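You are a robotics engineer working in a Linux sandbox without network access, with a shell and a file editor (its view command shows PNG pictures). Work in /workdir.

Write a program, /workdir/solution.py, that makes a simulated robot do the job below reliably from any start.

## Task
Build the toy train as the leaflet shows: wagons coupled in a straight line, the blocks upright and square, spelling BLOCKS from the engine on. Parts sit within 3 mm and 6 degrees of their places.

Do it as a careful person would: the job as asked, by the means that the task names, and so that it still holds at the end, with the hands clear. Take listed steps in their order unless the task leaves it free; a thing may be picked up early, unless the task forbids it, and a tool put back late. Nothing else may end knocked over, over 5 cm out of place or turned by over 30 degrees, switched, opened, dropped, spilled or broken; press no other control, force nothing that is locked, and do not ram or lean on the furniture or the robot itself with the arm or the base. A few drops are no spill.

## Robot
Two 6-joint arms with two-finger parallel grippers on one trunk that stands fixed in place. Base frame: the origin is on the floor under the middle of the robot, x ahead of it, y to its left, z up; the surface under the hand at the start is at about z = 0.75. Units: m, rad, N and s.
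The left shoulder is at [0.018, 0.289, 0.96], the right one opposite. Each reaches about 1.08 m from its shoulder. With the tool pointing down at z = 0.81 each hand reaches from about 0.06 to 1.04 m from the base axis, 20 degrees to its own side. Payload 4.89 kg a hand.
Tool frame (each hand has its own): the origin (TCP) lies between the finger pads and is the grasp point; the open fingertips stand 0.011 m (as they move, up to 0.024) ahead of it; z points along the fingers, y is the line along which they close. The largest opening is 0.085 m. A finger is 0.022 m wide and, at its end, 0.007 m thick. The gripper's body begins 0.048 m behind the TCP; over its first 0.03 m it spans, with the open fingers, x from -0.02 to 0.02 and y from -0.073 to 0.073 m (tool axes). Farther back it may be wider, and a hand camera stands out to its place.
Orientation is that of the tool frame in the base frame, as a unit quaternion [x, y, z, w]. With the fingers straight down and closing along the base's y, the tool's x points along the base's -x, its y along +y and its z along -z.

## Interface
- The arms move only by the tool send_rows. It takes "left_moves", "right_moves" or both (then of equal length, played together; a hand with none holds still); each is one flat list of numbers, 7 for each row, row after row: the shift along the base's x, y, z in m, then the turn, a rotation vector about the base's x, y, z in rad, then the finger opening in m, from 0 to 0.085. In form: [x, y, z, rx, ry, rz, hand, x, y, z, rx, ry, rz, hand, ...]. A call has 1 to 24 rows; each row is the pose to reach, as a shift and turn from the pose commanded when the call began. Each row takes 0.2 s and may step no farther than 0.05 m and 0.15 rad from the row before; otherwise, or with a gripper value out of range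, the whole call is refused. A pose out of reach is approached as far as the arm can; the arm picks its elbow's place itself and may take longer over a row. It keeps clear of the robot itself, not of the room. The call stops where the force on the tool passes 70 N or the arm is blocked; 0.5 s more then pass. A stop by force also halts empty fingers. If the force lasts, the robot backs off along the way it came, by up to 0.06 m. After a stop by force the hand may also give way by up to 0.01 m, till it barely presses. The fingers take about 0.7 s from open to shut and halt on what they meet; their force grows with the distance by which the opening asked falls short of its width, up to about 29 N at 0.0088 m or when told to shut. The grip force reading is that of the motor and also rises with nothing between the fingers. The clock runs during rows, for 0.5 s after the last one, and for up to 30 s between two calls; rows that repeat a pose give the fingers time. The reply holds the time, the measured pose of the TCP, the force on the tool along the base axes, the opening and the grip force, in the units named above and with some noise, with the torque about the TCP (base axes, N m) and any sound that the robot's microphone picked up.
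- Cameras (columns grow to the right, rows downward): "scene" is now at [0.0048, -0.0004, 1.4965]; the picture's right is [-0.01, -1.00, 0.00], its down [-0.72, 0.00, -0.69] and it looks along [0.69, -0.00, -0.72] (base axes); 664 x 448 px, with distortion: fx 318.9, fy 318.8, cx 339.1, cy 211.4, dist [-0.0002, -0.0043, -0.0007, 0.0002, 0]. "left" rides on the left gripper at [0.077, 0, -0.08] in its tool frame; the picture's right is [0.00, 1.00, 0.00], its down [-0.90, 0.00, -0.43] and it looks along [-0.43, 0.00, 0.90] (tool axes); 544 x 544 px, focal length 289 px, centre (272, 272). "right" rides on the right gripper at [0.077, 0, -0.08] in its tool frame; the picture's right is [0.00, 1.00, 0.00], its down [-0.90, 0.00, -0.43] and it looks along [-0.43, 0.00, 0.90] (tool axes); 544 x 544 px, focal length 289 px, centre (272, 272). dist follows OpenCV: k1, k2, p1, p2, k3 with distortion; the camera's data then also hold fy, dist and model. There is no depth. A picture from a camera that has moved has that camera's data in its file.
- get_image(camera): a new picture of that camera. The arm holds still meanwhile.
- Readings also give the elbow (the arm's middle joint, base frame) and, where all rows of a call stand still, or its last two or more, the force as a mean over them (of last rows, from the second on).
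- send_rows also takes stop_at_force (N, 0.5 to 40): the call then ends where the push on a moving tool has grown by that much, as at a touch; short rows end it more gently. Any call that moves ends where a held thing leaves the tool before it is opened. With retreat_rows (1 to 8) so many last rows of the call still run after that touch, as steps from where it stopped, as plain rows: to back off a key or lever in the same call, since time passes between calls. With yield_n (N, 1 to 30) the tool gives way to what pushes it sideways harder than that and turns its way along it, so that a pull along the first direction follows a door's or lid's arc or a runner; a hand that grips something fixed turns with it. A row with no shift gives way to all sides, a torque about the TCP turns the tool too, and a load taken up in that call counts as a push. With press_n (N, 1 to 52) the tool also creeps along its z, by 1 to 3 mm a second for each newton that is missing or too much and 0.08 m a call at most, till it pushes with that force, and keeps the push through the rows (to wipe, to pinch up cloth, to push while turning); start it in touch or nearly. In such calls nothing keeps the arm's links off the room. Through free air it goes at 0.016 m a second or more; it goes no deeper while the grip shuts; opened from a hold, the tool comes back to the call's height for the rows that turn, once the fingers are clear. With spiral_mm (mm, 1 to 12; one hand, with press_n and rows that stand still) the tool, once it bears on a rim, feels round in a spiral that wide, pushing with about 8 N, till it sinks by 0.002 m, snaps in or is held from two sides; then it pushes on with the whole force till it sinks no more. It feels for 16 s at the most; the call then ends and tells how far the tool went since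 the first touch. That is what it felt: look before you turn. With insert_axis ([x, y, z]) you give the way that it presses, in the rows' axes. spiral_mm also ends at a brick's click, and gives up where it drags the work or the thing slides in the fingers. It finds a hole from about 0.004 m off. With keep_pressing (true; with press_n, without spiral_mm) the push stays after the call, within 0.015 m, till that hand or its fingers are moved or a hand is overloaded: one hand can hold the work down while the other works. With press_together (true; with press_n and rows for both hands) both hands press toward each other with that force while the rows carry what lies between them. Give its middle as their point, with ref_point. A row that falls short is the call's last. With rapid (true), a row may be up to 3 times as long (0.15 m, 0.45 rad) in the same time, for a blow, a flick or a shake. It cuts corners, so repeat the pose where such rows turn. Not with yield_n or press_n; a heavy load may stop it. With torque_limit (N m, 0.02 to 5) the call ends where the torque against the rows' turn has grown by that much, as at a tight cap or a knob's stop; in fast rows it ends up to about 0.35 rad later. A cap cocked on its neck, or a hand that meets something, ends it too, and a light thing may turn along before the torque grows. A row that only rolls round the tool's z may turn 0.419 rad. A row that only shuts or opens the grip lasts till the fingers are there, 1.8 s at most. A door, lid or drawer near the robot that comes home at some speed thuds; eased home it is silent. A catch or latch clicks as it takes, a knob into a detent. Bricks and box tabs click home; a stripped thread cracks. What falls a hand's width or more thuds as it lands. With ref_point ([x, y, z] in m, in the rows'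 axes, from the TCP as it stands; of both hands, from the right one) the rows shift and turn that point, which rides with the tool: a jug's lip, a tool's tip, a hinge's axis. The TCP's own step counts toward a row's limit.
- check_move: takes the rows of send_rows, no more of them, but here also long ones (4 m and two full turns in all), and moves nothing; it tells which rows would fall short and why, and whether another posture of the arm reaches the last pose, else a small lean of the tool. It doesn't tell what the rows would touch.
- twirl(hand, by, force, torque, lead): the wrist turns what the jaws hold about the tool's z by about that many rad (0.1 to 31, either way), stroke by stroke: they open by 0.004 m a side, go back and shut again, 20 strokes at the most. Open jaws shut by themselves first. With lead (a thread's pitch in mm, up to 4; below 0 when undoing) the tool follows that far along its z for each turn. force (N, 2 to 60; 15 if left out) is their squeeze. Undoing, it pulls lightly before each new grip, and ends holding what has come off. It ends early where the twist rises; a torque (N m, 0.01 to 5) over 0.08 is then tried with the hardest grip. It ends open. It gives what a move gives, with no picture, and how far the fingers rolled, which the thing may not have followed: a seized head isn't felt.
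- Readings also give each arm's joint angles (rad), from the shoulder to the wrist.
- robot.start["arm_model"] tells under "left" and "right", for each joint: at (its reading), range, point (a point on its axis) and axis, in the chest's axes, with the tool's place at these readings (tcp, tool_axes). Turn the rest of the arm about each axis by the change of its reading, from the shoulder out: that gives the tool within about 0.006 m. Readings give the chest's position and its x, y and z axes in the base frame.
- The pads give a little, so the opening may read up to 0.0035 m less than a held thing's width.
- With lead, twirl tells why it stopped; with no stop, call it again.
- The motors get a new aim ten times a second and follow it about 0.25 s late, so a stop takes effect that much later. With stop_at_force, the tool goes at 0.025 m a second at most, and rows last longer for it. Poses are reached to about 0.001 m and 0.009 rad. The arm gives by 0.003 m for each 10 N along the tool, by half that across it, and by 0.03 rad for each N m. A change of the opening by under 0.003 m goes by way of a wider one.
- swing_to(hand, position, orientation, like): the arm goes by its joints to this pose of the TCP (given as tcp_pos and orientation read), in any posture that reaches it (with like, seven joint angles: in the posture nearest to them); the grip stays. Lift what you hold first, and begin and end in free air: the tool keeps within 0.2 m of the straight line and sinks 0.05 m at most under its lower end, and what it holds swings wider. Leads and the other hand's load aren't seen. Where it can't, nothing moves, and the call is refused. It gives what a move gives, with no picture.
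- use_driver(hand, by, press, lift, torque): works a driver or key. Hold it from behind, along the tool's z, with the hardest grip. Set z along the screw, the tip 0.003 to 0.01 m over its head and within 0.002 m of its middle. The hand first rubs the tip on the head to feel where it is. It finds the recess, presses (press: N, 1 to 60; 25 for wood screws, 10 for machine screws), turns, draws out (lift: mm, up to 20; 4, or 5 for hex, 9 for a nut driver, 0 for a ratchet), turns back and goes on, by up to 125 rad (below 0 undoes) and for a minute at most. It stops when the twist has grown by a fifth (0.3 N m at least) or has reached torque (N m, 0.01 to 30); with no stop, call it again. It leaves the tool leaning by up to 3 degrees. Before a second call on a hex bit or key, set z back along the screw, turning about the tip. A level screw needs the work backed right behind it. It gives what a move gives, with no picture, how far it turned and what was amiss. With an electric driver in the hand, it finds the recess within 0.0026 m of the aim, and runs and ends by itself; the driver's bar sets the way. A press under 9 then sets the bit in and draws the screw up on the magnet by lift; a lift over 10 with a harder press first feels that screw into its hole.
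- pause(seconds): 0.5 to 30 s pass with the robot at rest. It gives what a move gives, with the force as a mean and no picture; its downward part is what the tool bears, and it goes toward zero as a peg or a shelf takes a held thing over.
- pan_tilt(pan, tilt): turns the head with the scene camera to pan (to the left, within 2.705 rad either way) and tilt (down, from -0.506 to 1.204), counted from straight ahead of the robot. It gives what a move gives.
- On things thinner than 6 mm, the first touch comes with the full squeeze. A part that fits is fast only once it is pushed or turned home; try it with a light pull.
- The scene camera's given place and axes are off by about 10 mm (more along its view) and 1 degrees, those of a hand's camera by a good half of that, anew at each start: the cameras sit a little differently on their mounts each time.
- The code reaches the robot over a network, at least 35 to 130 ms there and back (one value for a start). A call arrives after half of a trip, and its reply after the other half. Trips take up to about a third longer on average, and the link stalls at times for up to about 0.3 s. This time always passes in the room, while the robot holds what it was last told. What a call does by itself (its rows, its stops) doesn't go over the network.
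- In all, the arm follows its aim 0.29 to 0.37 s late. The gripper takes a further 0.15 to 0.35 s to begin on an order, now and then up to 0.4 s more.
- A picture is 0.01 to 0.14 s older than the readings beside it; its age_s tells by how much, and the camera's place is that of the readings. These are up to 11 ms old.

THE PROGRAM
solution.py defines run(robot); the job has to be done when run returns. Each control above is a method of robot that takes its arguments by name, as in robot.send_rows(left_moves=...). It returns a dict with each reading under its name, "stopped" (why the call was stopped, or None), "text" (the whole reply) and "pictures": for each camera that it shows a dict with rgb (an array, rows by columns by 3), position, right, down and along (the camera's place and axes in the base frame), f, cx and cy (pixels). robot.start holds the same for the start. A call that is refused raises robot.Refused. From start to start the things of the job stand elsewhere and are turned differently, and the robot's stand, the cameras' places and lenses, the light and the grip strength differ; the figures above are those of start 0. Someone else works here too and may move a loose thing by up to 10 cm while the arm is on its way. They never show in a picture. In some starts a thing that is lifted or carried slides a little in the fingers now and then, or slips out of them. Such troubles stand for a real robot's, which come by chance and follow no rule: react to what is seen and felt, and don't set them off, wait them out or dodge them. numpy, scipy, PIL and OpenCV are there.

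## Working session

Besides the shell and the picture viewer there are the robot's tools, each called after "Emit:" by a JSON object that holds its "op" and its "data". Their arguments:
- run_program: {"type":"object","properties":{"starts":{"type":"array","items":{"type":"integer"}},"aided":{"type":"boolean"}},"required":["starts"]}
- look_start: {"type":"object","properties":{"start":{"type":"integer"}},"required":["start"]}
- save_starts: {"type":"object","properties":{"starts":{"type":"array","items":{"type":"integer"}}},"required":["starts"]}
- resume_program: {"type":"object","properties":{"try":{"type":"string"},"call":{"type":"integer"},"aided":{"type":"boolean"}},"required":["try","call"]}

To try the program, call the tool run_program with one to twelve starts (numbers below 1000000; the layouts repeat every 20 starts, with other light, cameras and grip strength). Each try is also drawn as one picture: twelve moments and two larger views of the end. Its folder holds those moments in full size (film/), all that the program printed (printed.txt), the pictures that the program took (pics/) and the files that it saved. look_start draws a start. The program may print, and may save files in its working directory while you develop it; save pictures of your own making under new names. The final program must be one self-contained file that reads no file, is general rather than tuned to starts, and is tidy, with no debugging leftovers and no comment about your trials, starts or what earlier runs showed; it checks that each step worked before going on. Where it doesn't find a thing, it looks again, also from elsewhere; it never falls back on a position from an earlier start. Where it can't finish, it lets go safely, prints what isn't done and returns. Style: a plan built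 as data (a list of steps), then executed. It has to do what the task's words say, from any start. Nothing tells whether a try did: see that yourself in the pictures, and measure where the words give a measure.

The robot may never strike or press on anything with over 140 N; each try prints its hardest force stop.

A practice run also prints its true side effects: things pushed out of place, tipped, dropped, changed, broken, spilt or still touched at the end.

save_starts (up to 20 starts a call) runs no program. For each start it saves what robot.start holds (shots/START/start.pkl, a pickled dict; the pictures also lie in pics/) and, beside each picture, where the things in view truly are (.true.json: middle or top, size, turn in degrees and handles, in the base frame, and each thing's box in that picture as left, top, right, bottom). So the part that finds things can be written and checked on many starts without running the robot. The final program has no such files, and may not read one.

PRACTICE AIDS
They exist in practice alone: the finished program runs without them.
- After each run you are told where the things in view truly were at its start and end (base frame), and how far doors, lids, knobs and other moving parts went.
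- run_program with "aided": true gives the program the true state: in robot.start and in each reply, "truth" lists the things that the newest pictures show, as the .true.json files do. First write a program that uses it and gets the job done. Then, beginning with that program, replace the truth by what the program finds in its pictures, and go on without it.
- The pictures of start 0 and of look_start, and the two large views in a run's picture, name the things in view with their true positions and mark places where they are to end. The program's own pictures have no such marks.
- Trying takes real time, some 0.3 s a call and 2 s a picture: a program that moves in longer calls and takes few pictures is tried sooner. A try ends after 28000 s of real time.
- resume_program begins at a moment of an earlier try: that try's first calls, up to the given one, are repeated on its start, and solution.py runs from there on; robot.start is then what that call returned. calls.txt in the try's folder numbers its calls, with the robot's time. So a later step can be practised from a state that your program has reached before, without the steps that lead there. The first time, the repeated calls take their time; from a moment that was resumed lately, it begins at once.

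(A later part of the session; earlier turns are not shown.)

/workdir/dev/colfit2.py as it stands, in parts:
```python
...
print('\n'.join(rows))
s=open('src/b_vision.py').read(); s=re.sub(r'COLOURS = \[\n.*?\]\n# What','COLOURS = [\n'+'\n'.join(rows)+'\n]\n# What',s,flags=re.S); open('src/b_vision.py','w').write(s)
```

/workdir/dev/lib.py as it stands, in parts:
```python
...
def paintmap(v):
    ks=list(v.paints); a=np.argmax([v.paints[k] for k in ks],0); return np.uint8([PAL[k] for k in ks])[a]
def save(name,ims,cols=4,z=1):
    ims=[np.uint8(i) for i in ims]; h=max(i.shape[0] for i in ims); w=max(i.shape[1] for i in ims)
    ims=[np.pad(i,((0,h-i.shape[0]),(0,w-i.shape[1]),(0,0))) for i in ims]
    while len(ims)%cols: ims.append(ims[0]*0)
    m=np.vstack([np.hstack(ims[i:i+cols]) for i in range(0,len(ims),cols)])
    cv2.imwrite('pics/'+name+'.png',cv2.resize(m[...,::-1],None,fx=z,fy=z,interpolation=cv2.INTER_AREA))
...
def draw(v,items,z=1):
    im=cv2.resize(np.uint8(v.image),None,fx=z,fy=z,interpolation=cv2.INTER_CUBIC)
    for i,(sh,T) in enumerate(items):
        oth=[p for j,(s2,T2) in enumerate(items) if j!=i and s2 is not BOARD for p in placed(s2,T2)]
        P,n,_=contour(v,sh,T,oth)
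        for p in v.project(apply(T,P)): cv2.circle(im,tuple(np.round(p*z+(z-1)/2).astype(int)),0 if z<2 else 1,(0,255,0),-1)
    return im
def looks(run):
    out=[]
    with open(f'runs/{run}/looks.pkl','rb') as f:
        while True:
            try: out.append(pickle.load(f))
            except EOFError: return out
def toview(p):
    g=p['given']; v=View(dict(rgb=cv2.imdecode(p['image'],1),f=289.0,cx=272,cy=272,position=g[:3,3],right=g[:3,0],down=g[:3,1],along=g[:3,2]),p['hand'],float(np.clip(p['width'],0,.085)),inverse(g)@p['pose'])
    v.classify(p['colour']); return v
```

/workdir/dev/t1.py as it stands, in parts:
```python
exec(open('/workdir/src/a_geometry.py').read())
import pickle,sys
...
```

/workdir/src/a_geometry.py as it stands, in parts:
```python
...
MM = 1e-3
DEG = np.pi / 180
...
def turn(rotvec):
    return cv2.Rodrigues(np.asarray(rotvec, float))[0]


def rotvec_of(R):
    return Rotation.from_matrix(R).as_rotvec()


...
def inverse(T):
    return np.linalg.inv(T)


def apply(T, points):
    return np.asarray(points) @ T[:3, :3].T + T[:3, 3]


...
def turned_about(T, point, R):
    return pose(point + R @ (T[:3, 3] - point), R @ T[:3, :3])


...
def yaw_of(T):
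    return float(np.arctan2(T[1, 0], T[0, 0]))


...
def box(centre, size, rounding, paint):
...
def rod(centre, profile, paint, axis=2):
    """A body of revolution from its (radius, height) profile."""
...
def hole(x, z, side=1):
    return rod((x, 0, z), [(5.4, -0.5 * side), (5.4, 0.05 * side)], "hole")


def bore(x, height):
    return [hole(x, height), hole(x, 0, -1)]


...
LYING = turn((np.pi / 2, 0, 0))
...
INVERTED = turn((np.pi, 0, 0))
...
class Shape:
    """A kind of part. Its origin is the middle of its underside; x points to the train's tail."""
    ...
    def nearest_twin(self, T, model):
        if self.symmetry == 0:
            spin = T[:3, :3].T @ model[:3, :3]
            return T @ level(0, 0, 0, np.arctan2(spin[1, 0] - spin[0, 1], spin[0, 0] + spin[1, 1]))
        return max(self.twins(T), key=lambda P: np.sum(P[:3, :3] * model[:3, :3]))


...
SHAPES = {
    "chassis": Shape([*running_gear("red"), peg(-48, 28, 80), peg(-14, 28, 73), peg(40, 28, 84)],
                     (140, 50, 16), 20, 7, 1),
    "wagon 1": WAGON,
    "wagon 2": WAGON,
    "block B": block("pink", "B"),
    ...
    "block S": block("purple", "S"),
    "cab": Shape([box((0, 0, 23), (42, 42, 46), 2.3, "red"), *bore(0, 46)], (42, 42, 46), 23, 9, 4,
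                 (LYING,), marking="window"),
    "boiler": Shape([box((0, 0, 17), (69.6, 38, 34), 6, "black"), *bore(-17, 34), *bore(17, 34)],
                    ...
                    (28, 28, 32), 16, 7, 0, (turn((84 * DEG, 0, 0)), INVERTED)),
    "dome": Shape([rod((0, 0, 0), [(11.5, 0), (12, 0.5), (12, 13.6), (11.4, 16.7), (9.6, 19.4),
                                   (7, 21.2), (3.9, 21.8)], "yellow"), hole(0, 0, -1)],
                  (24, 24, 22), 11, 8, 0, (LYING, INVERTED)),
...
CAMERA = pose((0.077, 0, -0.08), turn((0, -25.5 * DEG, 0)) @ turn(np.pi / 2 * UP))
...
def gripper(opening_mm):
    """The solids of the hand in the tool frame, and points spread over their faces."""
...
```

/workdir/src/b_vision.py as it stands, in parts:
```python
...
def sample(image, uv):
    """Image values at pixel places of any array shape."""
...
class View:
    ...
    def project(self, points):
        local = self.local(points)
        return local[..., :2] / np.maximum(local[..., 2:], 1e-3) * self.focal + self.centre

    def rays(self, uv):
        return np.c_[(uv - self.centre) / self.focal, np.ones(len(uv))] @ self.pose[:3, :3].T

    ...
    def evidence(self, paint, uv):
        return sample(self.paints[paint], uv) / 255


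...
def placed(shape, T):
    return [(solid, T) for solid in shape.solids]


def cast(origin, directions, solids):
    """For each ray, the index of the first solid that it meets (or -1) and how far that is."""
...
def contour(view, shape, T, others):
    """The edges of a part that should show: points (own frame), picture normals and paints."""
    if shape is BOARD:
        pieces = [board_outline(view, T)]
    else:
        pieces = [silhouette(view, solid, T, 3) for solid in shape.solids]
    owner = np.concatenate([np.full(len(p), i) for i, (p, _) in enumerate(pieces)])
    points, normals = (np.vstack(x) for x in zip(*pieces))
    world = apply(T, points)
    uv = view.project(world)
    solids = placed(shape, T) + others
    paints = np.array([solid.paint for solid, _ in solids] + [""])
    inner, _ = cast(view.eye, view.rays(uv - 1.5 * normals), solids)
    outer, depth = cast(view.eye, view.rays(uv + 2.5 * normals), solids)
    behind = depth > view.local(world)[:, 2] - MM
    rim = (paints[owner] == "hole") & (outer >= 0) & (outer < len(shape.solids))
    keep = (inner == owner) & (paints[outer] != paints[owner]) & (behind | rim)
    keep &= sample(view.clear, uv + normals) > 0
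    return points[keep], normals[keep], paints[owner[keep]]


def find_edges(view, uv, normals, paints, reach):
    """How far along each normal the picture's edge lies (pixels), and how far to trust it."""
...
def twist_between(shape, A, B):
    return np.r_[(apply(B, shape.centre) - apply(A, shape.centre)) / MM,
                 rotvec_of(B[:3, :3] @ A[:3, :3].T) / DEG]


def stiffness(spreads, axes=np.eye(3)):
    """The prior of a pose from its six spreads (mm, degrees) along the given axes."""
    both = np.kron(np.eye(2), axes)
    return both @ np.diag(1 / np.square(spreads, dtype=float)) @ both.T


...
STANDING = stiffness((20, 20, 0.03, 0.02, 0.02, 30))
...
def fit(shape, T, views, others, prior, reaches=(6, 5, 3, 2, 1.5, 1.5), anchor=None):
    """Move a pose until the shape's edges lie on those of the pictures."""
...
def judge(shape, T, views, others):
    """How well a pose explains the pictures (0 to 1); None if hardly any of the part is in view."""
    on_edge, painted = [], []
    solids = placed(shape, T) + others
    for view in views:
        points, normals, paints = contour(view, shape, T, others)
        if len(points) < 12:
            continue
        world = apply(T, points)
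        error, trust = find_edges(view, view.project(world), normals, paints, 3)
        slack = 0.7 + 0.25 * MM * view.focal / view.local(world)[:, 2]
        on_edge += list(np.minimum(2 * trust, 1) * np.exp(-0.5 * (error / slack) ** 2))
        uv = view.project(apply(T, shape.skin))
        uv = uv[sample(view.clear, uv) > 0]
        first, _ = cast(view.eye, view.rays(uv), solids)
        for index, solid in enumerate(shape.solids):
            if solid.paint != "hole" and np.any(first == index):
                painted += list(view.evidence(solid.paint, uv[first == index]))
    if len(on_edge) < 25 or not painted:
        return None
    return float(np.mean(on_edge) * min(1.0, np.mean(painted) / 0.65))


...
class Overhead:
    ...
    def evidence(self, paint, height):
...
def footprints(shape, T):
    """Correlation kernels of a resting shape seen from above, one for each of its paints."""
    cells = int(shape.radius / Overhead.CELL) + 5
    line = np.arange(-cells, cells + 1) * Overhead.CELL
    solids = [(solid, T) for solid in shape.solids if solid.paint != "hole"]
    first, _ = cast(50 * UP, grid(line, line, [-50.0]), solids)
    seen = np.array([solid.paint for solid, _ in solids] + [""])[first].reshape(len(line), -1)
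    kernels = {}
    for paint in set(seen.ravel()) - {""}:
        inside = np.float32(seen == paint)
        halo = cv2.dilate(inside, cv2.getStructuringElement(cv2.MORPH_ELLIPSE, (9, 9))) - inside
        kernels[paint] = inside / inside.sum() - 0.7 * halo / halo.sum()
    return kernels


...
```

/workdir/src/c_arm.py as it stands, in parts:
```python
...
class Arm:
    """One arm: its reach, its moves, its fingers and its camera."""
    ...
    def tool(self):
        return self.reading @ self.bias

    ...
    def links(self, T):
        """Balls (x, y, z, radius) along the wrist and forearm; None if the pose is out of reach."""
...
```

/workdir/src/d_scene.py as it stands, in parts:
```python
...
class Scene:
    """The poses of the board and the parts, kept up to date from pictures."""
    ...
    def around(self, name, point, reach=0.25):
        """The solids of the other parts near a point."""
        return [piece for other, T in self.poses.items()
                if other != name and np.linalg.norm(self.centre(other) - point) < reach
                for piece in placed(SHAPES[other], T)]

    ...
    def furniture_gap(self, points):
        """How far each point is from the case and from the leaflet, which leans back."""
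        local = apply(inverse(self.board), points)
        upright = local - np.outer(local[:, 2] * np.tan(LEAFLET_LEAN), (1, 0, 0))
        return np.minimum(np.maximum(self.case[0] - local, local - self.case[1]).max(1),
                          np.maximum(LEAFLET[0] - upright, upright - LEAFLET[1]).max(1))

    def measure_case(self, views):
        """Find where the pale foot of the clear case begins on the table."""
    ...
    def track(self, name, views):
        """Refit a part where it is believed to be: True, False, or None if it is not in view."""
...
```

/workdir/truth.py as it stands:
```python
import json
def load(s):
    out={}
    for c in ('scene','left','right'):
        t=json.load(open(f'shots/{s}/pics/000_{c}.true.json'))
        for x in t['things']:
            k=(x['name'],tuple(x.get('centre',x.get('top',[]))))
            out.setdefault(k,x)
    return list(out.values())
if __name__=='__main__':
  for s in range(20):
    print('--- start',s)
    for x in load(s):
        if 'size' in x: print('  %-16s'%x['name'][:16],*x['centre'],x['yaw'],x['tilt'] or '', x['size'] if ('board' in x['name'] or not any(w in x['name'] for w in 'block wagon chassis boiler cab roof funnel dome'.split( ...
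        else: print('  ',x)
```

```bash
cd /workdir && export OMP_NUM_THREADS=1 OPENBLAS_NUM_THREADS=1 && python3 - <<'E'
exec(open('/workdir/dev/lib.py').read())
np.set_printoptions(suppress=True, linewidth=200, precision=3)
class R: start=pickle.load(open('shots/14/start.pkl','rb'))
arm=Arm(R,'left')
print(R.start['arm_model']['left'])
for r,wall in ((14,0.537),(4,0.482),(12,None),(0,None)):
    L=looks('009_start%d'%r); sc=Scene(L[-1]['board'])
    sc.measure_case([toview(p) for p in L[:6]]); print(r,'case',sc.case[0,1], 'wall',wall and wall-sc.board[1,3], 'board yaw',yaw_of(sc.board)/DEG)
    for i,p in enumerate(L):
        if p['hand']!='left': continue
        T=p['given']@inverse(CAMERA); b=arm.links(T)
        if b is None: continue
        g=sc.furniture_gap(b[:,:3])-b[:,3]; pts=apply(T,gripper(round(p['width']/MM))[1]); h=sc.furniture_gap(pts)
        if min(g.min(),h.min())<0.035: print(' ',i,p['held'],'ball',g.argmin(),round(g.min(),4),b[g.argmin()],'hand',round(h.min(),4),gripper(round(p['width']/MM))[1][h.argmin()], 'axis',T[:3,2],'x',T[:3,0])
E
```

```text
{'at': [-0.00524, -0.1686, 0.0, 1.79245, 1.62385, 1.5708, -0.00541], 'range': [[-2.96706, 2.96706], [-1.65806, 1.95477], [0.0, 0.0], [0.03491, 2.86234], [-1.15192, 4.76475], [-2.96706, 2.96706], [-3.05433, 3.05433]], 'point': [[0.06, 0.42, 0.0], [0.0607, 0.282, 0.0], [0.0607, 0.282, 0.0], [-0.0113, 0.4126, 0.419], [0.3801, 0.4147, 0.3982], [0.3808, 0.2877, 0.3982], [0.4808, 0.2882, 0.2982]], 'axis': [[0.0, 0.0, -1.0], [-0.0052, 1.0, 0.0], [0.0, 0.0, 0.0], [-0.0052, 1.0, 0.0], [0.0052, -1.0, 0.0], [1.0, 0.0052, 0.0001], [-0.0001, 0.0, 1.0]], 'slides': [False, False, False, False, False, False, False], 'tcp': [0.4808, 0.2882, 0.1562], 'tool_axes': [[-1.0, 0.0002, -0.0001], [0.0002, 1.0, 0.0], [0.0001, 0.0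, -1.0]]}
14 case 0.463 wall 0.47745140910263806 board yaw -0.06946029368256144
  22 None ball 5 0.0814 [0.88  0.401 1.088 0.04 ] hand 0.0331 [ 0.102 -0.018 -0.116] axis [-0.037 -0.124 -0.992] x [ 0.27   0.954 -0.129]
  23 boiler ball 18 0.027 [0.769 0.468 1.037 0.042] hand 0.0332 [-0.019  0.033 -0.025] axis [-0.037 -0.124 -0.992] x [ 0.27   0.954 -0.129]
  30 cab ball 20 0.0253 [0.448 0.462 1.035 0.042] hand 0.0725 [ 0.102  0.018 -0.116] axis [ 0.005 -0.005 -1.   ] x [-0.084  0.996 -0.005]
  34 None ball 0 0.0476 [0.659 0.435 1.014 0.04 ] hand 0.0157 [-0.056 -0.018 -0.082] axis [-0.14   0.215 -0.967] x [ 0.526 -0.811 -0.257]
  35 funnel ball 17 0.0272 [0.557 0.458 1.037 0.042] hand 0.0155 [-0.056 -0.018 -0.082] axis [-0.139  0.215 -0.967] x [ 0.525 -0.812 -0.257]
  40 None ball 0 0.0502 [0.7   0.432 1.014 0.04 ] hand 0.0132 [-0.056 -0.018 -0.082] axis [-0.058  0.26  -0.964] x [ 0.223 -0.938 -0.267]
  41 dome ball 18 0.0161 [0.599 0.478 1.026 0.042] hand 0.0117 [-0.056 -0.018 -0.082] axis [-0.057  0.246 -0.968] x [ 0.224 -0.941 -0.252]
  116 block C ball 19 0.0266 [0.597 0.464 1.036 0.042] hand 0.0466 [ 0.102  0.018 -0.072] axis [-0.004  0.003 -1.   ] x [-0.239  0.971  0.004]
4 case 0.4605 wall 0.47126953682833844 board yaw 0.018771826228785017
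  28 cab ball 19 0.0277 [0.561 0.417 1.038 0.042] hand 0.0735 [ 0.102  0.018 -0.116] axis [ 0.    -0.006 -1.   ] x [-0.738  0.674 -0.004]
  33 funnel ball 18 0.0302 [0.743 0.41  1.04  0.042] hand 0.0415 [-0.056 -0.009 -0.082] axis [-0.096  0.084 -0.992] x [-0.755  0.643  0.128]
  38 funnel ball 20 0.0283 [0.557 0.401 1.033 0.042] hand 0.0973 [ 0.102  0.018 -0.072] axis [-0.001  0.001 -1.   ] x [-0.323  0.946  0.001]
  44 None ball 0 0.0594 [0.673 0.372 1.014 0.04 ] hand 0.0238 [-0.056 -0.018 -0.082] axis [-0.097  0.239 -0.966] x [ 0.359 -0.897 -0.258]
  45 dome ball 18 0.0202 [0.573 0.425 1.03  0.042] hand 0.0247 [-0.056 -0.018 -0.082] axis [-0.096  0.24  -0.966] x [ 0.358 -0.897 -0.258]
  51 roof ball 22 0.0644 [0.662 0.363 1.06  0.044] hand 0.0314 [-0.011 -0.033  0.021] axis [-0.001 -0.002 -1.   ] x [-0.952 -0.307  0.002]
  56 roof ball 22 0.0524 [0.656 0.375 1.061 0.044] hand 0.0343 [-0.011 -0.033  0.021] axis [ 0.005  0.005 -1.   ] x [-0.95  -0.311 -0.006]
12 case 0.47500000000000003 wall None board yaw -0.01962342601220379
  23 None ball 0 0.0708 [0.819 0.274 1.021 0.04 ] hand 0.0345 [-0.056 -0.018 -0.082] axis [-0.071  0.248 -0.966] x [ 0.263 -0.93  -0.258]
  24 cab ball 17 0.0269 [0.726 0.322 1.037 0.042] hand 0.0343 [-0.056 -0.018 -0.082] axis [-0.074  0.248 -0.966] x [ 0.271 -0.927 -0.259]
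  40 None ball 0 0.041 [0.873 0.304 1.017 0.04 ] hand 0.0184 [-0.056  0.018 -0.082] axis [ 0.076  0.096 -0.993] x [-0.601 -0.79  -0.122]
  41 roof ball 16 0.01 [0.765 0.335 1.02  0.042] hand 0.0192 [-0.056  0.018 -0.082] axis [ 0.087  0.106 -0.991] x [-0.599 -0.789 -0.137]
0 case 0.4645 wall None board yaw -0.00343862246491752
  22 None ball 2 0.0487 [0.839 0.386 1.05  0.04 ] hand 0.0317 [-0.056 -0.018 -0.124] axis [ 0.004 -0.001 -1.   ] x [ 0.063 -0.998  0.001]
  23 boiler ball 16 0.025 [0.731 0.416 1.035 0.042] hand 0.031 [-0.056 -0.018 -0.082] axis [ 0.002  0.    -1.   ] x [ 0.071 -0.997  0.   ]
```

```bash
cd /workdir && grep -h "  look" runs/009_start*/log.txt | sed 's/.*aim-tool \[\([^]]*\)\].*/\1/' | python3 -c "
import sys,numpy as np
a=np.array([[float(x) for x in l.split()] for l in sys.stdin]); print(len(a),a.mean(0),a.std(0),np.percentile(np.linalg.norm(a,axis=1),[50,90,95,99,100]))"; for s in 14 4; do awk '/  look/{match($0,/\[[^]]*\]/); split(substr($0,RSTART+1,RLENGTH-2),v," "); if (v[1]^2+v[2]^2+v[3]^2>9) print FILENAME, $0}' runs/009_start$s/log.txt | cut -c1-110; done; sed -n 108,140p runs/009_start14/log.txt | cut -c1-130; grep -n "" runs/009_start14/calls.txt | sed -n 92,118p | cut -c1-200
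```

```text
494 [ 0.06356275  0.08299595 -0.03866397] [1.23587086 1.22641075 1.39886559] [1.67481276 3.33406205 4.02374165 5.95976586 7.48732262]
runs/009_start14/log.txt   look 0 left t=6 aim-tool [2.  1.9 3.5] prev err []
runs/009_start14/log.txt   look 1 left t=8 aim-tool [ 3.2 -0.1  2.2] prev err []
runs/009_start14/log.txt   look 6 right t=35 aim-tool [-1.6 -4.  -0.8] prev err []
runs/009_start14/log.txt   look 17 left t=116 aim-tool [ 0.9  6.3 -2.7] prev err []
runs/009_start14/log.txt   look 18 left t=122 aim-tool [-0.1  3.7 -1.8] prev err []
runs/009_start14/log.txt   look 19 left t=128 aim-tool [-0.1  4.8 -3.5] prev err []
runs/009_start14/log.txt   look 20 left t=130 aim-tool [-1.   3.  -2.6] prev err []
runs/009_start14/log.txt   look 29 left t=170 aim-tool [ 0.4  0.1 -3.3] prev err []
runs/009_start14/log.txt   look 39 left t=224 aim-tool [-3.7  2.2  0.4] prev err [ -0.1  -0.  -25.6   0.   -0.
runs/009_start14/log.txt   look 40 left t=229 aim-tool [ 3.8  0.6 -1.3] prev err []
runs/009_start14/log.txt   look 41 left t=235 aim-tool [-1.4  1.2 -3.3] prev err []
runs/009_start14/log.txt   look 48 left t=268 aim-tool [-1.6  1.1  2.5] prev err []
runs/009_start14/log.txt   look 61 right t=329 aim-tool [ 0.6  2.7 -1.4] prev err []
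runs/009_start14/log.txt   look 63 right t=340 aim-tool [3.1 1.  0.3] prev err []
runs/009_start14/log.txt   look 73 right t=380 aim-tool [-0.3  2.4 -1.9] prev err []
runs/009_start14/log.txt   look 115 left t=561 aim-tool [-1.4 -0.1 -4.8] prev err []
runs/009_start14/log.txt   look 116 left t=567 aim-tool [ 0.5  0.1 -6.4] prev err []
runs/009_start14/log.txt   look 117 left t=575 aim-tool [-1.2  2.7 -4.4] prev err []
runs/009_start14/log.txt   look 118 left t=577 aim-tool [ 1.3  0.4 -3.1] prev err []
runs/009_start14/log.txt   look 119 left t=580 aim-tool [-1.6  1.2 -3.4] prev err [  2.6  -2.3 -33.7   0.3  -0
runs/009_start14/log.txt   look 120 left t=582 aim-tool [-0.5  1.8 -3.4] prev err [ -2.   -0.2 -35.8  -0.2  -0
runs/009_start14/log.txt   look 137 left t=661 aim-tool [ 1.4 -3.1 -0.3] prev err []
runs/009_start4/log.txt   look 53 left t=288 aim-tool [ 1.4  0.9 -3. ] prev err []
runs/009_start4/log.txt   look 54 left t=293 aim-tool [ 0.6  0.7 -3.1] prev err []
runs/009_start4/log.txt   look 56 left t=304 aim-tool [ 0.6  1.1 -3.3] prev err []
runs/009_start4/log.txt   look 71 right t=382 aim-tool [-0.4 -2.1  2.5] prev err []
runs/009_start4/log.txt   look 83 right t=442 aim-tool [-0.5 -1.8  3.7] prev err []
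runs/009_start4/log.txt   look 89 left t=476 aim-tool [-1.1 -3.3 -1.5] prev err []
runs/009_start4/log.txt   look 95 right t=507 aim-tool [-2.3 -1.   2.4] prev err []
runs/009_start4/log.txt   look 99 right t=523 aim-tool [-2.   0.5  2.8] prev err []
   fingers 0.0140 -> 0.0267 F 23.0 [0.3, 1.0, 0.2]
   grip funnel 0.81 [ 0.4 -0.   2.6 -0.3  0.9  0.1] w 0.0267
  look 35 left t=207 aim-tool [ 0.2  0.4 -0.4] prev err []
 PUT
   grip funnel 0.96 [-0.1  0.1  0.2 -0.4  0.   0.1] w 0.0267
  look 36 left t=212 aim-tool [ 1.  -1.   1.3] prev err []
   track chassis True 0.94 [-0.  -0.4  0.   0.   0.  -0.1] 1
   grip funnel 0.94 [-0.  -0.   0.1 -0.2  0.1  0.1] w 0.0267
  look 37 left t=214 aim-tool [ 1.7 -0.3  1. ] prev err []
   send left {'stop_at_force': 6} t=216 z 0.8702 F [-1.6 -0.1  0.2] w 0.0267 stopped in row 7 (left hand): the force on the tool c
   grip funnel 0.96 [-0.1  0.   0.  -0.2 -0.1  0.1] w 0.0267
  look 38 left t=218 aim-tool [-0.1  0.3 -1. ] prev err [  0.7   0.6 -25.2   0.2  -0.1   0. ]
   send left {'stop_at_force': 6} t=221 z 0.8554 F [-0.5  3.8  3.6] w 0.0267 
   release; left -0.7 err [ -0.1  -0.  -25.6   0.   -0.1   0. ]
   fingers 0.0459 -> 0.0455 F 0.0 [-0.3, -0.4, -0.2]
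  look 39 left t=224 aim-tool [-3.7  2.2  0.4] prev err [ -0.1  -0.  -25.6   0.   -0.1   0. ]
   track chassis True 0.92 [ 0.1  0.1  0.   0.   0.  -0.1] 1
   track funnel True 0.8 [-0.3 -0.4 -0.  -0.   0.  -0. ] 1
PICK dome left cost 8.3 arrives tilts 15 15 at [0.6931 0.4796 0.7697]
  look 40 left t=229 aim-tool [ 3.8  0.6 -1.3] prev err []
   track dome True 0.78 [ 0.1 -0.1 -0.   0.  -0.   0. ] 1
   send left {'stop_at_force': 6} t=233 z 0.7915 F [0.1 1.  0. ] w 0.0415 
   fingers 0.0099 -> 0.0240 F 22.9 [0.2, 0.5, 1.9]
   grip dome 0.95 [-2.5 -0.1  5.7  0.   0.7 -0. ] w 0.024
  look 41 left t=235 aim-tool [-1.4  1.2 -3.3] prev err []
 PUT
   grip dome 0.98 [ 0.5  0.1 -1.  -0.  -2.6  0. ] w 0.024
  look 42 left t=240 aim-tool [ 2.1  0.3 -0.8] prev err []
   track chassis True 0.93 [-0.2 -0.3  0.  -0.   0.   0.1] 1
   grip dome 0.81 [ 0.5  0.  -0.5 -0.  -1.6  0. ] w 0.024
  look 43 left t=242 aim-tool [ 1.8  0.4 -1.2] prev err []
   send left {'stop_at_force': 6} t=245 z 0.8602 F [-0.7  0.7  0.7] w 0.0237 stopped in row 7 (left hand): the force on the tool c
   grip dome 0.79 [-0.5  0.2  0.4 -0.  -0.   0. ] w 0.0237
92:92 189.5 s send_rows
93:93 190.8 s send_rows
94:94 190.9 s get_image
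95:95 198.9 s send_rows
96:96 201.6 s send_rows
97:97 201.7 s get_image
98:98 205.8 s send_rows
99:99 207.3 s send_rows
100:100 207.4 s get_image
101:101 209.2 s send_rows
102:102 212.0 s send_rows
103:103 212.1 s get_image
104:104 213.8 s send_rows
105:105 213.9 s get_image
106:106 216.1 s send_rows
107:107 217.2 s send_rows
108:108 218.3 s send_rows
109:109 218.4 s get_image
110:110 221.2 s send_rows
111:111 223.2 s send_rows
112:112 224.5 s send_rows
113:113 224.6 s get_image
114:114 228.8 s send_rows
115:115 229.0 s get_image
116:116 233.2 s send_rows
117:117 234.7 s send_rows
118:118 234.8 s get_image
```

```bash
cd /workdir && export OMP_NUM_THREADS=1 OPENBLAS_NUM_THREADS=1 && grep -n -A1 "grip block B 0.78\|grip block B 0.96 \[-0.9" runs/009_start14/log.txt | cut -c1-100; python3 - <<'E'
exec(open('/workdir/dev/lib.py').read())
ims=[]
for r,ii in ((14,(41,42,43,72,73,74)),(4,(56,57))):
  L=looks('009_start%d'%r)
  for i in ii:
    p=L[i]
    if not p['held']: continue
    v=toview(p); n=p['held']; im=draw(v,[(SHAPES[n],p['poses'][n])],2)
    u=(v.project(apply(p['poses'][n],SHAPES[n].centre))*2).astype(int)
    im=np.pad(im,((200,200),(200,200),(0,0)))[u[1]:u[1]+400,u[0]:u[0]+400].copy(); cv2.putText(im,str(i),(5,20),0,.7,(255,255,0),2); ims.append(im)
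save('m',ims,4)
E
```

```text
248:   grip block B 0.78 [-1.7 -0.1 -2.3  0.2 -5.6 -0.2] w 0.036
249-  look 74 right t=387 aim-tool [ 0.  -0.5 -0. ] prev err []
--
251:   grip block B 0.96 [-0.9 -0.1  0.3 -0.1  5.7  0.3] w 0.036
252-  look 75 right t=391 aim-tool [2.2 0.3 0.3] prev err []
```

View /workdir/pics/m.png

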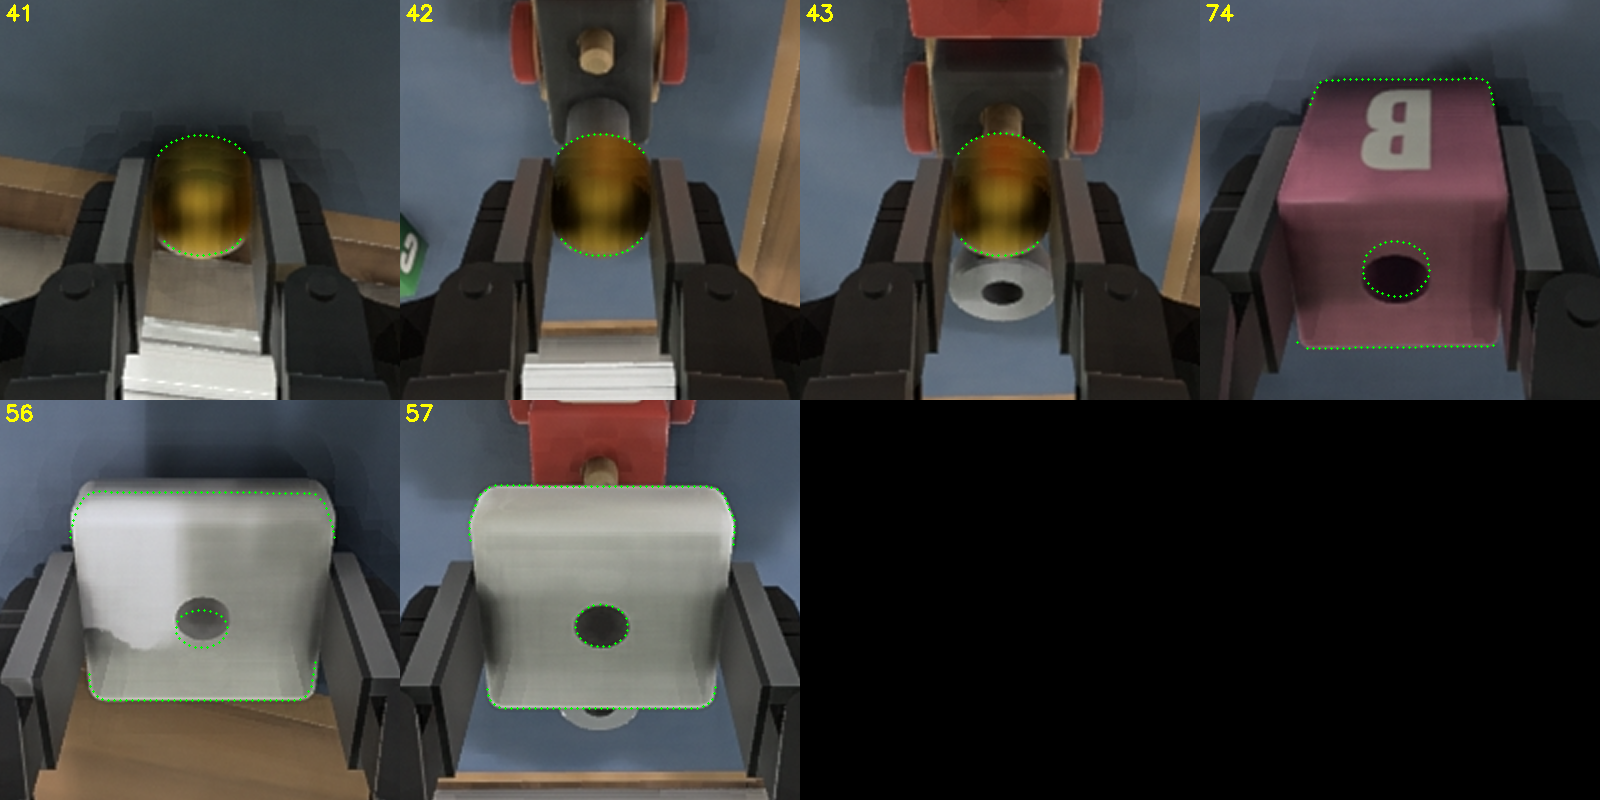

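```bash
cd /workdir && export OMP_NUM_THREADS=1 OPENBLAS_NUM_THREADS=1 && cat > dev/t7.py <<'E'
exec(open('/workdir/dev/lib.py').read())
np.set_printoptions(suppress=True, linewidth=200)
from collections import defaultdict
def dome(profile): return Shape([rod((0, 0, 0), profile, "yellow"), hole(0, 0, -1)],(24, 24, 22), 11, 8, 0, (LYING, INVERTED))
cands={'old':SHAPES['dome'],'ell':dome([(11.5,0),(12,.5),(12,13.6),(11.1,16.8),(8.5,19.5),(4.6,21.4),(1.5,21.9)]),
'mid':dome([(11.5,0),(12,.5),(12,13.6),(11.3,16.7),(9.1,19.4),(5.8,21.3),(2.5,21.9)]),
'rb':dome([(11,0),(12,1),(12,13.6),(11.3,16.7),(9.1,19.4),(5.8,21.3),(2.5,21.9)])}
LL={r:looks('009_start%d'%r) for r in (0,4,12,14)}
for k,sh in cands.items():
  out=[];sc=[]
  for r,L in LL.items():
    for i,(a,b) in enumerate(zip(L,L[1:])):
        if b['held']=='dome' and not a['held']:
            va=toview(a); T=fit(sh,a['poses']['dome'],[va],[],STANDING,(3,2,1.5)); sc.append(judge(sh,T,[va],[]))
            v=toview(b); g=inverse(v.tool)@T; g[1,3]-=apply(g,sh.centre)[1]
            for c in L[i+1:i+3]:
                v=toview(c); E=v.tool@g; ax=v.tool[:3,:3]
                P=fit(sh,E,[v],[],stiffness((4,.4,4,.6,.6,.6),ax),(4,3,2,2)); t=twist_between(sh,E,P); out.append(np.r_[(ax.T@t[:3])[[0,2]],judge(sh,E,[v],[]),judge(sh,P,[v],[])])
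  out=np.array(out); print(k,np.round(sc,2),out.mean(0).round(2),out.std(0).round(2)); 
  print(out[:,:2].round(1).tolist())
E
python3 dev/t7.py
```

```text
old [0.92 0.81 0.9  0.77] [-1.3   1.93  0.68  0.88] [0.56 0.78 0.17 0.16]
[[-1.4, 1.7], [-1.3, 1.7], [-2.2, 2.3], [-2.0, 2.0], [-1.0, 1.2], [-0.6, 0.9], [-1.4, 3.6], [-0.5, 2.0]]
ell [0.91 0.9  0.94 0.83] [-0.04 -0.21  0.69  0.88] [0.57 0.62 0.16 0.16]
[[-0.1, -0.3], [0.1, -0.5], [-0.5, -0.3], [-0.6, -0.3], [-0.9, 0.4], [0.9, -1.3], [0.0, 1.0], [0.7, -0.3]]
mid [0.88 0.87 0.93 0.8 ] [-0.63  0.74  0.71  0.88] [0.51 0.67 0.15 0.16]
[[-0.7, 0.6], [-0.6, 0.4], [-1.3, 0.8], [-1.3, 0.7], [-0.8, 0.6], [0.2, -0.4], [-0.6, 2.2], [0.0, 0.9]]
rb [0.88 0.89 0.9  0.85] [ 0.08 -0.13  0.72  0.89] [0.45 0.6  0.16 0.15]
[[-0.0, -0.2], [0.1, -0.4], [-0.5, -0.1], [-0.4, -0.3], [-0.2, -0.1], [0.8, -1.0], [-0.0, 1.3], [0.7, -0.1]]
```

```bash
cd /workdir && export OMP_NUM_THREADS=1 OPENBLAS_NUM_THREADS=1 && python3 - <<'E'
import re
p='src/a_geometry.py'; s=open(p).read()
s=s.replace("""[(11.5, 0), (12, 0.5), (12, 13.6), (11.4, 16.7), (9.6, 19.4),
                                   (7, 21.2), (3.9, 21.8)]""","""[(11.5, 0), (12, 0.5), (12, 13.6), (11.1, 16.8), (8.5, 19.5),
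                                   (4.6, 21.4), (1.5, 21.9)]""")
s=s.replace("""    "cab": Shape([box((0, 0, 23), (42, 42, 46), 2.3, "red"), *bore(0, 46)], (42, 42, 46), 23, 9, 4,
                 (LYING,), marking="window"),""","""    "cab": Shape([box((0, 0, 23), (42, 42, 46), 2.3, "red"), *bore(0, 46),
                  box((0, 0, 30.6), (42.3, 27, 19.5), 0.1, "window"),
                  box((0, 0, 30.6), (27, 42.3, 19.5), 0.1, "window")], (42, 42, 46), 23, 9, 4,
                 (LYING,), marking="window"),""")
open(p,'w').write(s)
p='src/b_vision.py'; s=open(p).read()
s=s.replace("""    keep &= sample(view.clear, uv + normals) > 0
""","""    keep &= (sample(view.clear, uv + normals) > 0) & (paints[owner] != "window")
""")
s=s.replace("""if solid.paint != "hole" and np.any(first == index):""","""if solid.paint in view.paints and np.any(first == index):""")
s=s.replace("""    for paint in set(seen.ravel()) - {""}:""","""    for paint in set(seen.ravel()) - {"", "window"}:""")
open(p,'w').write(s)
E
cat > dev/t8.py <<'E'
exec(open('/workdir/dev/lib.py').read())
np.set_printoptions(suppress=True, linewidth=200)
from collections import defaultdict
LL={r:looks('009_start%d'%r) for r in (0,4,12,14)}
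p=LL[4][62]; sc=Scene(p['board']); sc.poses=dict(p['poses']); sc.hosts=dict(p['hosts']); print(sc.track('cab',[toview(q) for q in LL[4][62:65]]),sc.score)
D=defaultdict(list)
for r,L in LL.items():
    for i,(a,b) in enumerate(zip(L,L[1:])):
        if b['held'] and not a['held']:
            n=b['held']; sh=SHAPES[n]; T=b['poses'][n]
            T=sh.nearest_twin(a['poses'][n],T)
            if n=='dome': T=fit(sh,T,[toview(a)],[],STANDING,(3,2,1.5))
            tool=b['given']@inverse(CAMERA); g=inverse(tool)@T
            # pads centre and square it
            m=apply(g,sh.centre); rv=rotvec_of(g[:3,:3]@b['grip'][:3,:3].T); g=turned_about(g,m,turn(-rv*(1,0,1))); g[1,3]-=m[1]
            row=[]
            for c in L[i+1:]:
                if c['held']!=n: break
                v=toview(c); E=v.tool@g; ax=v.tool[:3,:3]
                P=fit(sh,E,[v],[],stiffness((1,.4,1,.6,1,.6),ax),(5,4,3,2,2)); t=twist_between(sh,E,P)
                s=judge(sh,P,[v],[]) or 0
                row.append(np.r_[(ax.T@t[:3])[[0,2]],(ax.T@t[3:])[1],s])
            row=np.array(row); D[n.split()[0]]+=list(row)
            if np.abs(row[:,:3]).max()>1.6 or row[:,3].min()<.7: print(r,i+1,n,row.round(1).tolist())
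for k,v in D.items(): print(k,len(v),np.median(v,0).round(2),np.std(v,0).round(2))
E
python3 dev/t8.py
```

```text
False 0.4013804992684718
0 78 block O [[-1.0, 0.5, 2.3, 0.7], [-0.8, -0.5, 0.2, 0.9], [-0.8, -0.5, 0.1, 0.9], [-0.8, -0.6, 0.1, 0.9]]
0 89 block K [[-1.3, 1.8, -0.7, 0.5], [0.0, -0.1, -0.5, 0.9], [0.1, -0.0, -0.3, 1.0], [-1.5, 1.2, -0.6, 0.9], [-1.5, 1.2, -0.6, 0.9], [-1.5, 1.1, -0.6, 0.9], [-1.5, 1.2, -0.6, 0.9]]
0 98 block K [[0.1, 0.4, 0.4, 0.6], [0.2, 0.6, 1.1, 1.0], [0.3, 0.4, 0.7, 0.9]]
0 103 block O [[0.6, -0.6, -2.1, 0.6], [0.7, -0.6, -2.1, 1.0], [0.7, -0.6, -2.1, 0.9]]
0 119 block O [[0.4, -0.1, -2.5, 0.9], [0.7, -0.0, -1.9, 0.9], [0.6, 0.1, -2.0, 0.9]]
4 56 roof [[0.5, -0.2, 0.2, 0.8], [0.6, -0.3, 0.0, 0.6], [0.6, -0.3, 0.0, 0.6]]
12 35 dome [[-0.3, -0.2, 0.1, 0.5], [0.6, -1.0, 0.2, 0.9], [0.3, -0.4, 0.1, 0.9], [0.3, -0.5, 0.2, 0.8]]
14 47 roof [[0.6, -0.4, 0.1, 0.6], [0.7, -0.5, 0.1, 0.9], [0.7, -0.5, 0.1, 0.9]]
14 85 wagon 1 [[0.1, -0.4, 0.1, 0.7], [0.3, -0.2, 0.5, 0.8], [0.2, -0.3, 0.6, 0.8], [0.3, -0.3, 0.6, 0.8], [0.3, -0.3, 0.6, 0.8], [0.2, -0.6, 2.8, 0.6], [0.1, -1.2, 2.4, 0.5]]
funnel 20 [-0.18  0.72  0.79  0.87] [0.26 0.27 0.35 0.07]
chassis 12 [ 0.38 -0.27  0.07  0.94] [0.13 0.26 0.12 0.01]
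boiler 19 [0.15 0.11 0.13 0.92] [0.28 0.29 0.13 0.06]
cab 13 [ 0.4  -0.17  0.51  0.97] [0.18 0.41 0.18 0.02]
dome 15 [-0.08 -0.28  0.01  0.9 ] [0.39 0.36 0.1  0.13]
roof 15 [ 0.61 -0.27 -0.02  0.76] [0.21 0.22 0.18 0.1 ]
wagon 40 [ 0.16 -0.04  0.04  0.85] [0.47 0.32 0.6  0.09]
block 106 [-0.13  0.19  0.6   0.95] [0.53 0.43 0.74 0.08]
```

```bash
cd /workdir && export OMP_NUM_THREADS=1 OPENBLAS_NUM_THREADS=1 && python3 - <<'E'
exec(open('/workdir/dev/lib.py').read())
L=looks('009_start4'); ims=[]
for i in (62,63,64):
    p=L[i]; v=toview(p); sc=Scene(p['board']); sc.poses=dict(p['poses']); T=sc.poses['cab']; o=sc.around('cab',T[:3,3]); sh=SHAPES['cab']
    P,n,pa=contour(v,sh,T,o); e,t=find_edges(v,v.project(apply(T,P)),n,pa,3)
    uv=v.project(apply(T,sh.skin)); f,_=cast(v.eye,v.rays(uv),placed(sh,T)+o)
    print(len(P),np.abs(e).mean().round(2),t.mean().round(2),v.evidence('red',uv[f==0]).mean(),judge(sh,T,[v],o))
    u=(v.project(apply(T,(0,0,.02)))).astype(int)
    for im in (v.image,paintmap(v)): ims.append(cv2.resize(np.pad(np.uint8(im),((60,60),(60,60),(0,0)))[u[1]:u[1]+120,u[0]:u[0]+120],None,fx=2,fy=2,interpolation=0))
save('m',ims,6)
E
```

```text
24 0.66 0.34 0.07058823529411765 None
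26 0.31 0.35 0.07209653092006033 0.05817864008470566
14 0.51 0.9 0.658309225329476 None
```

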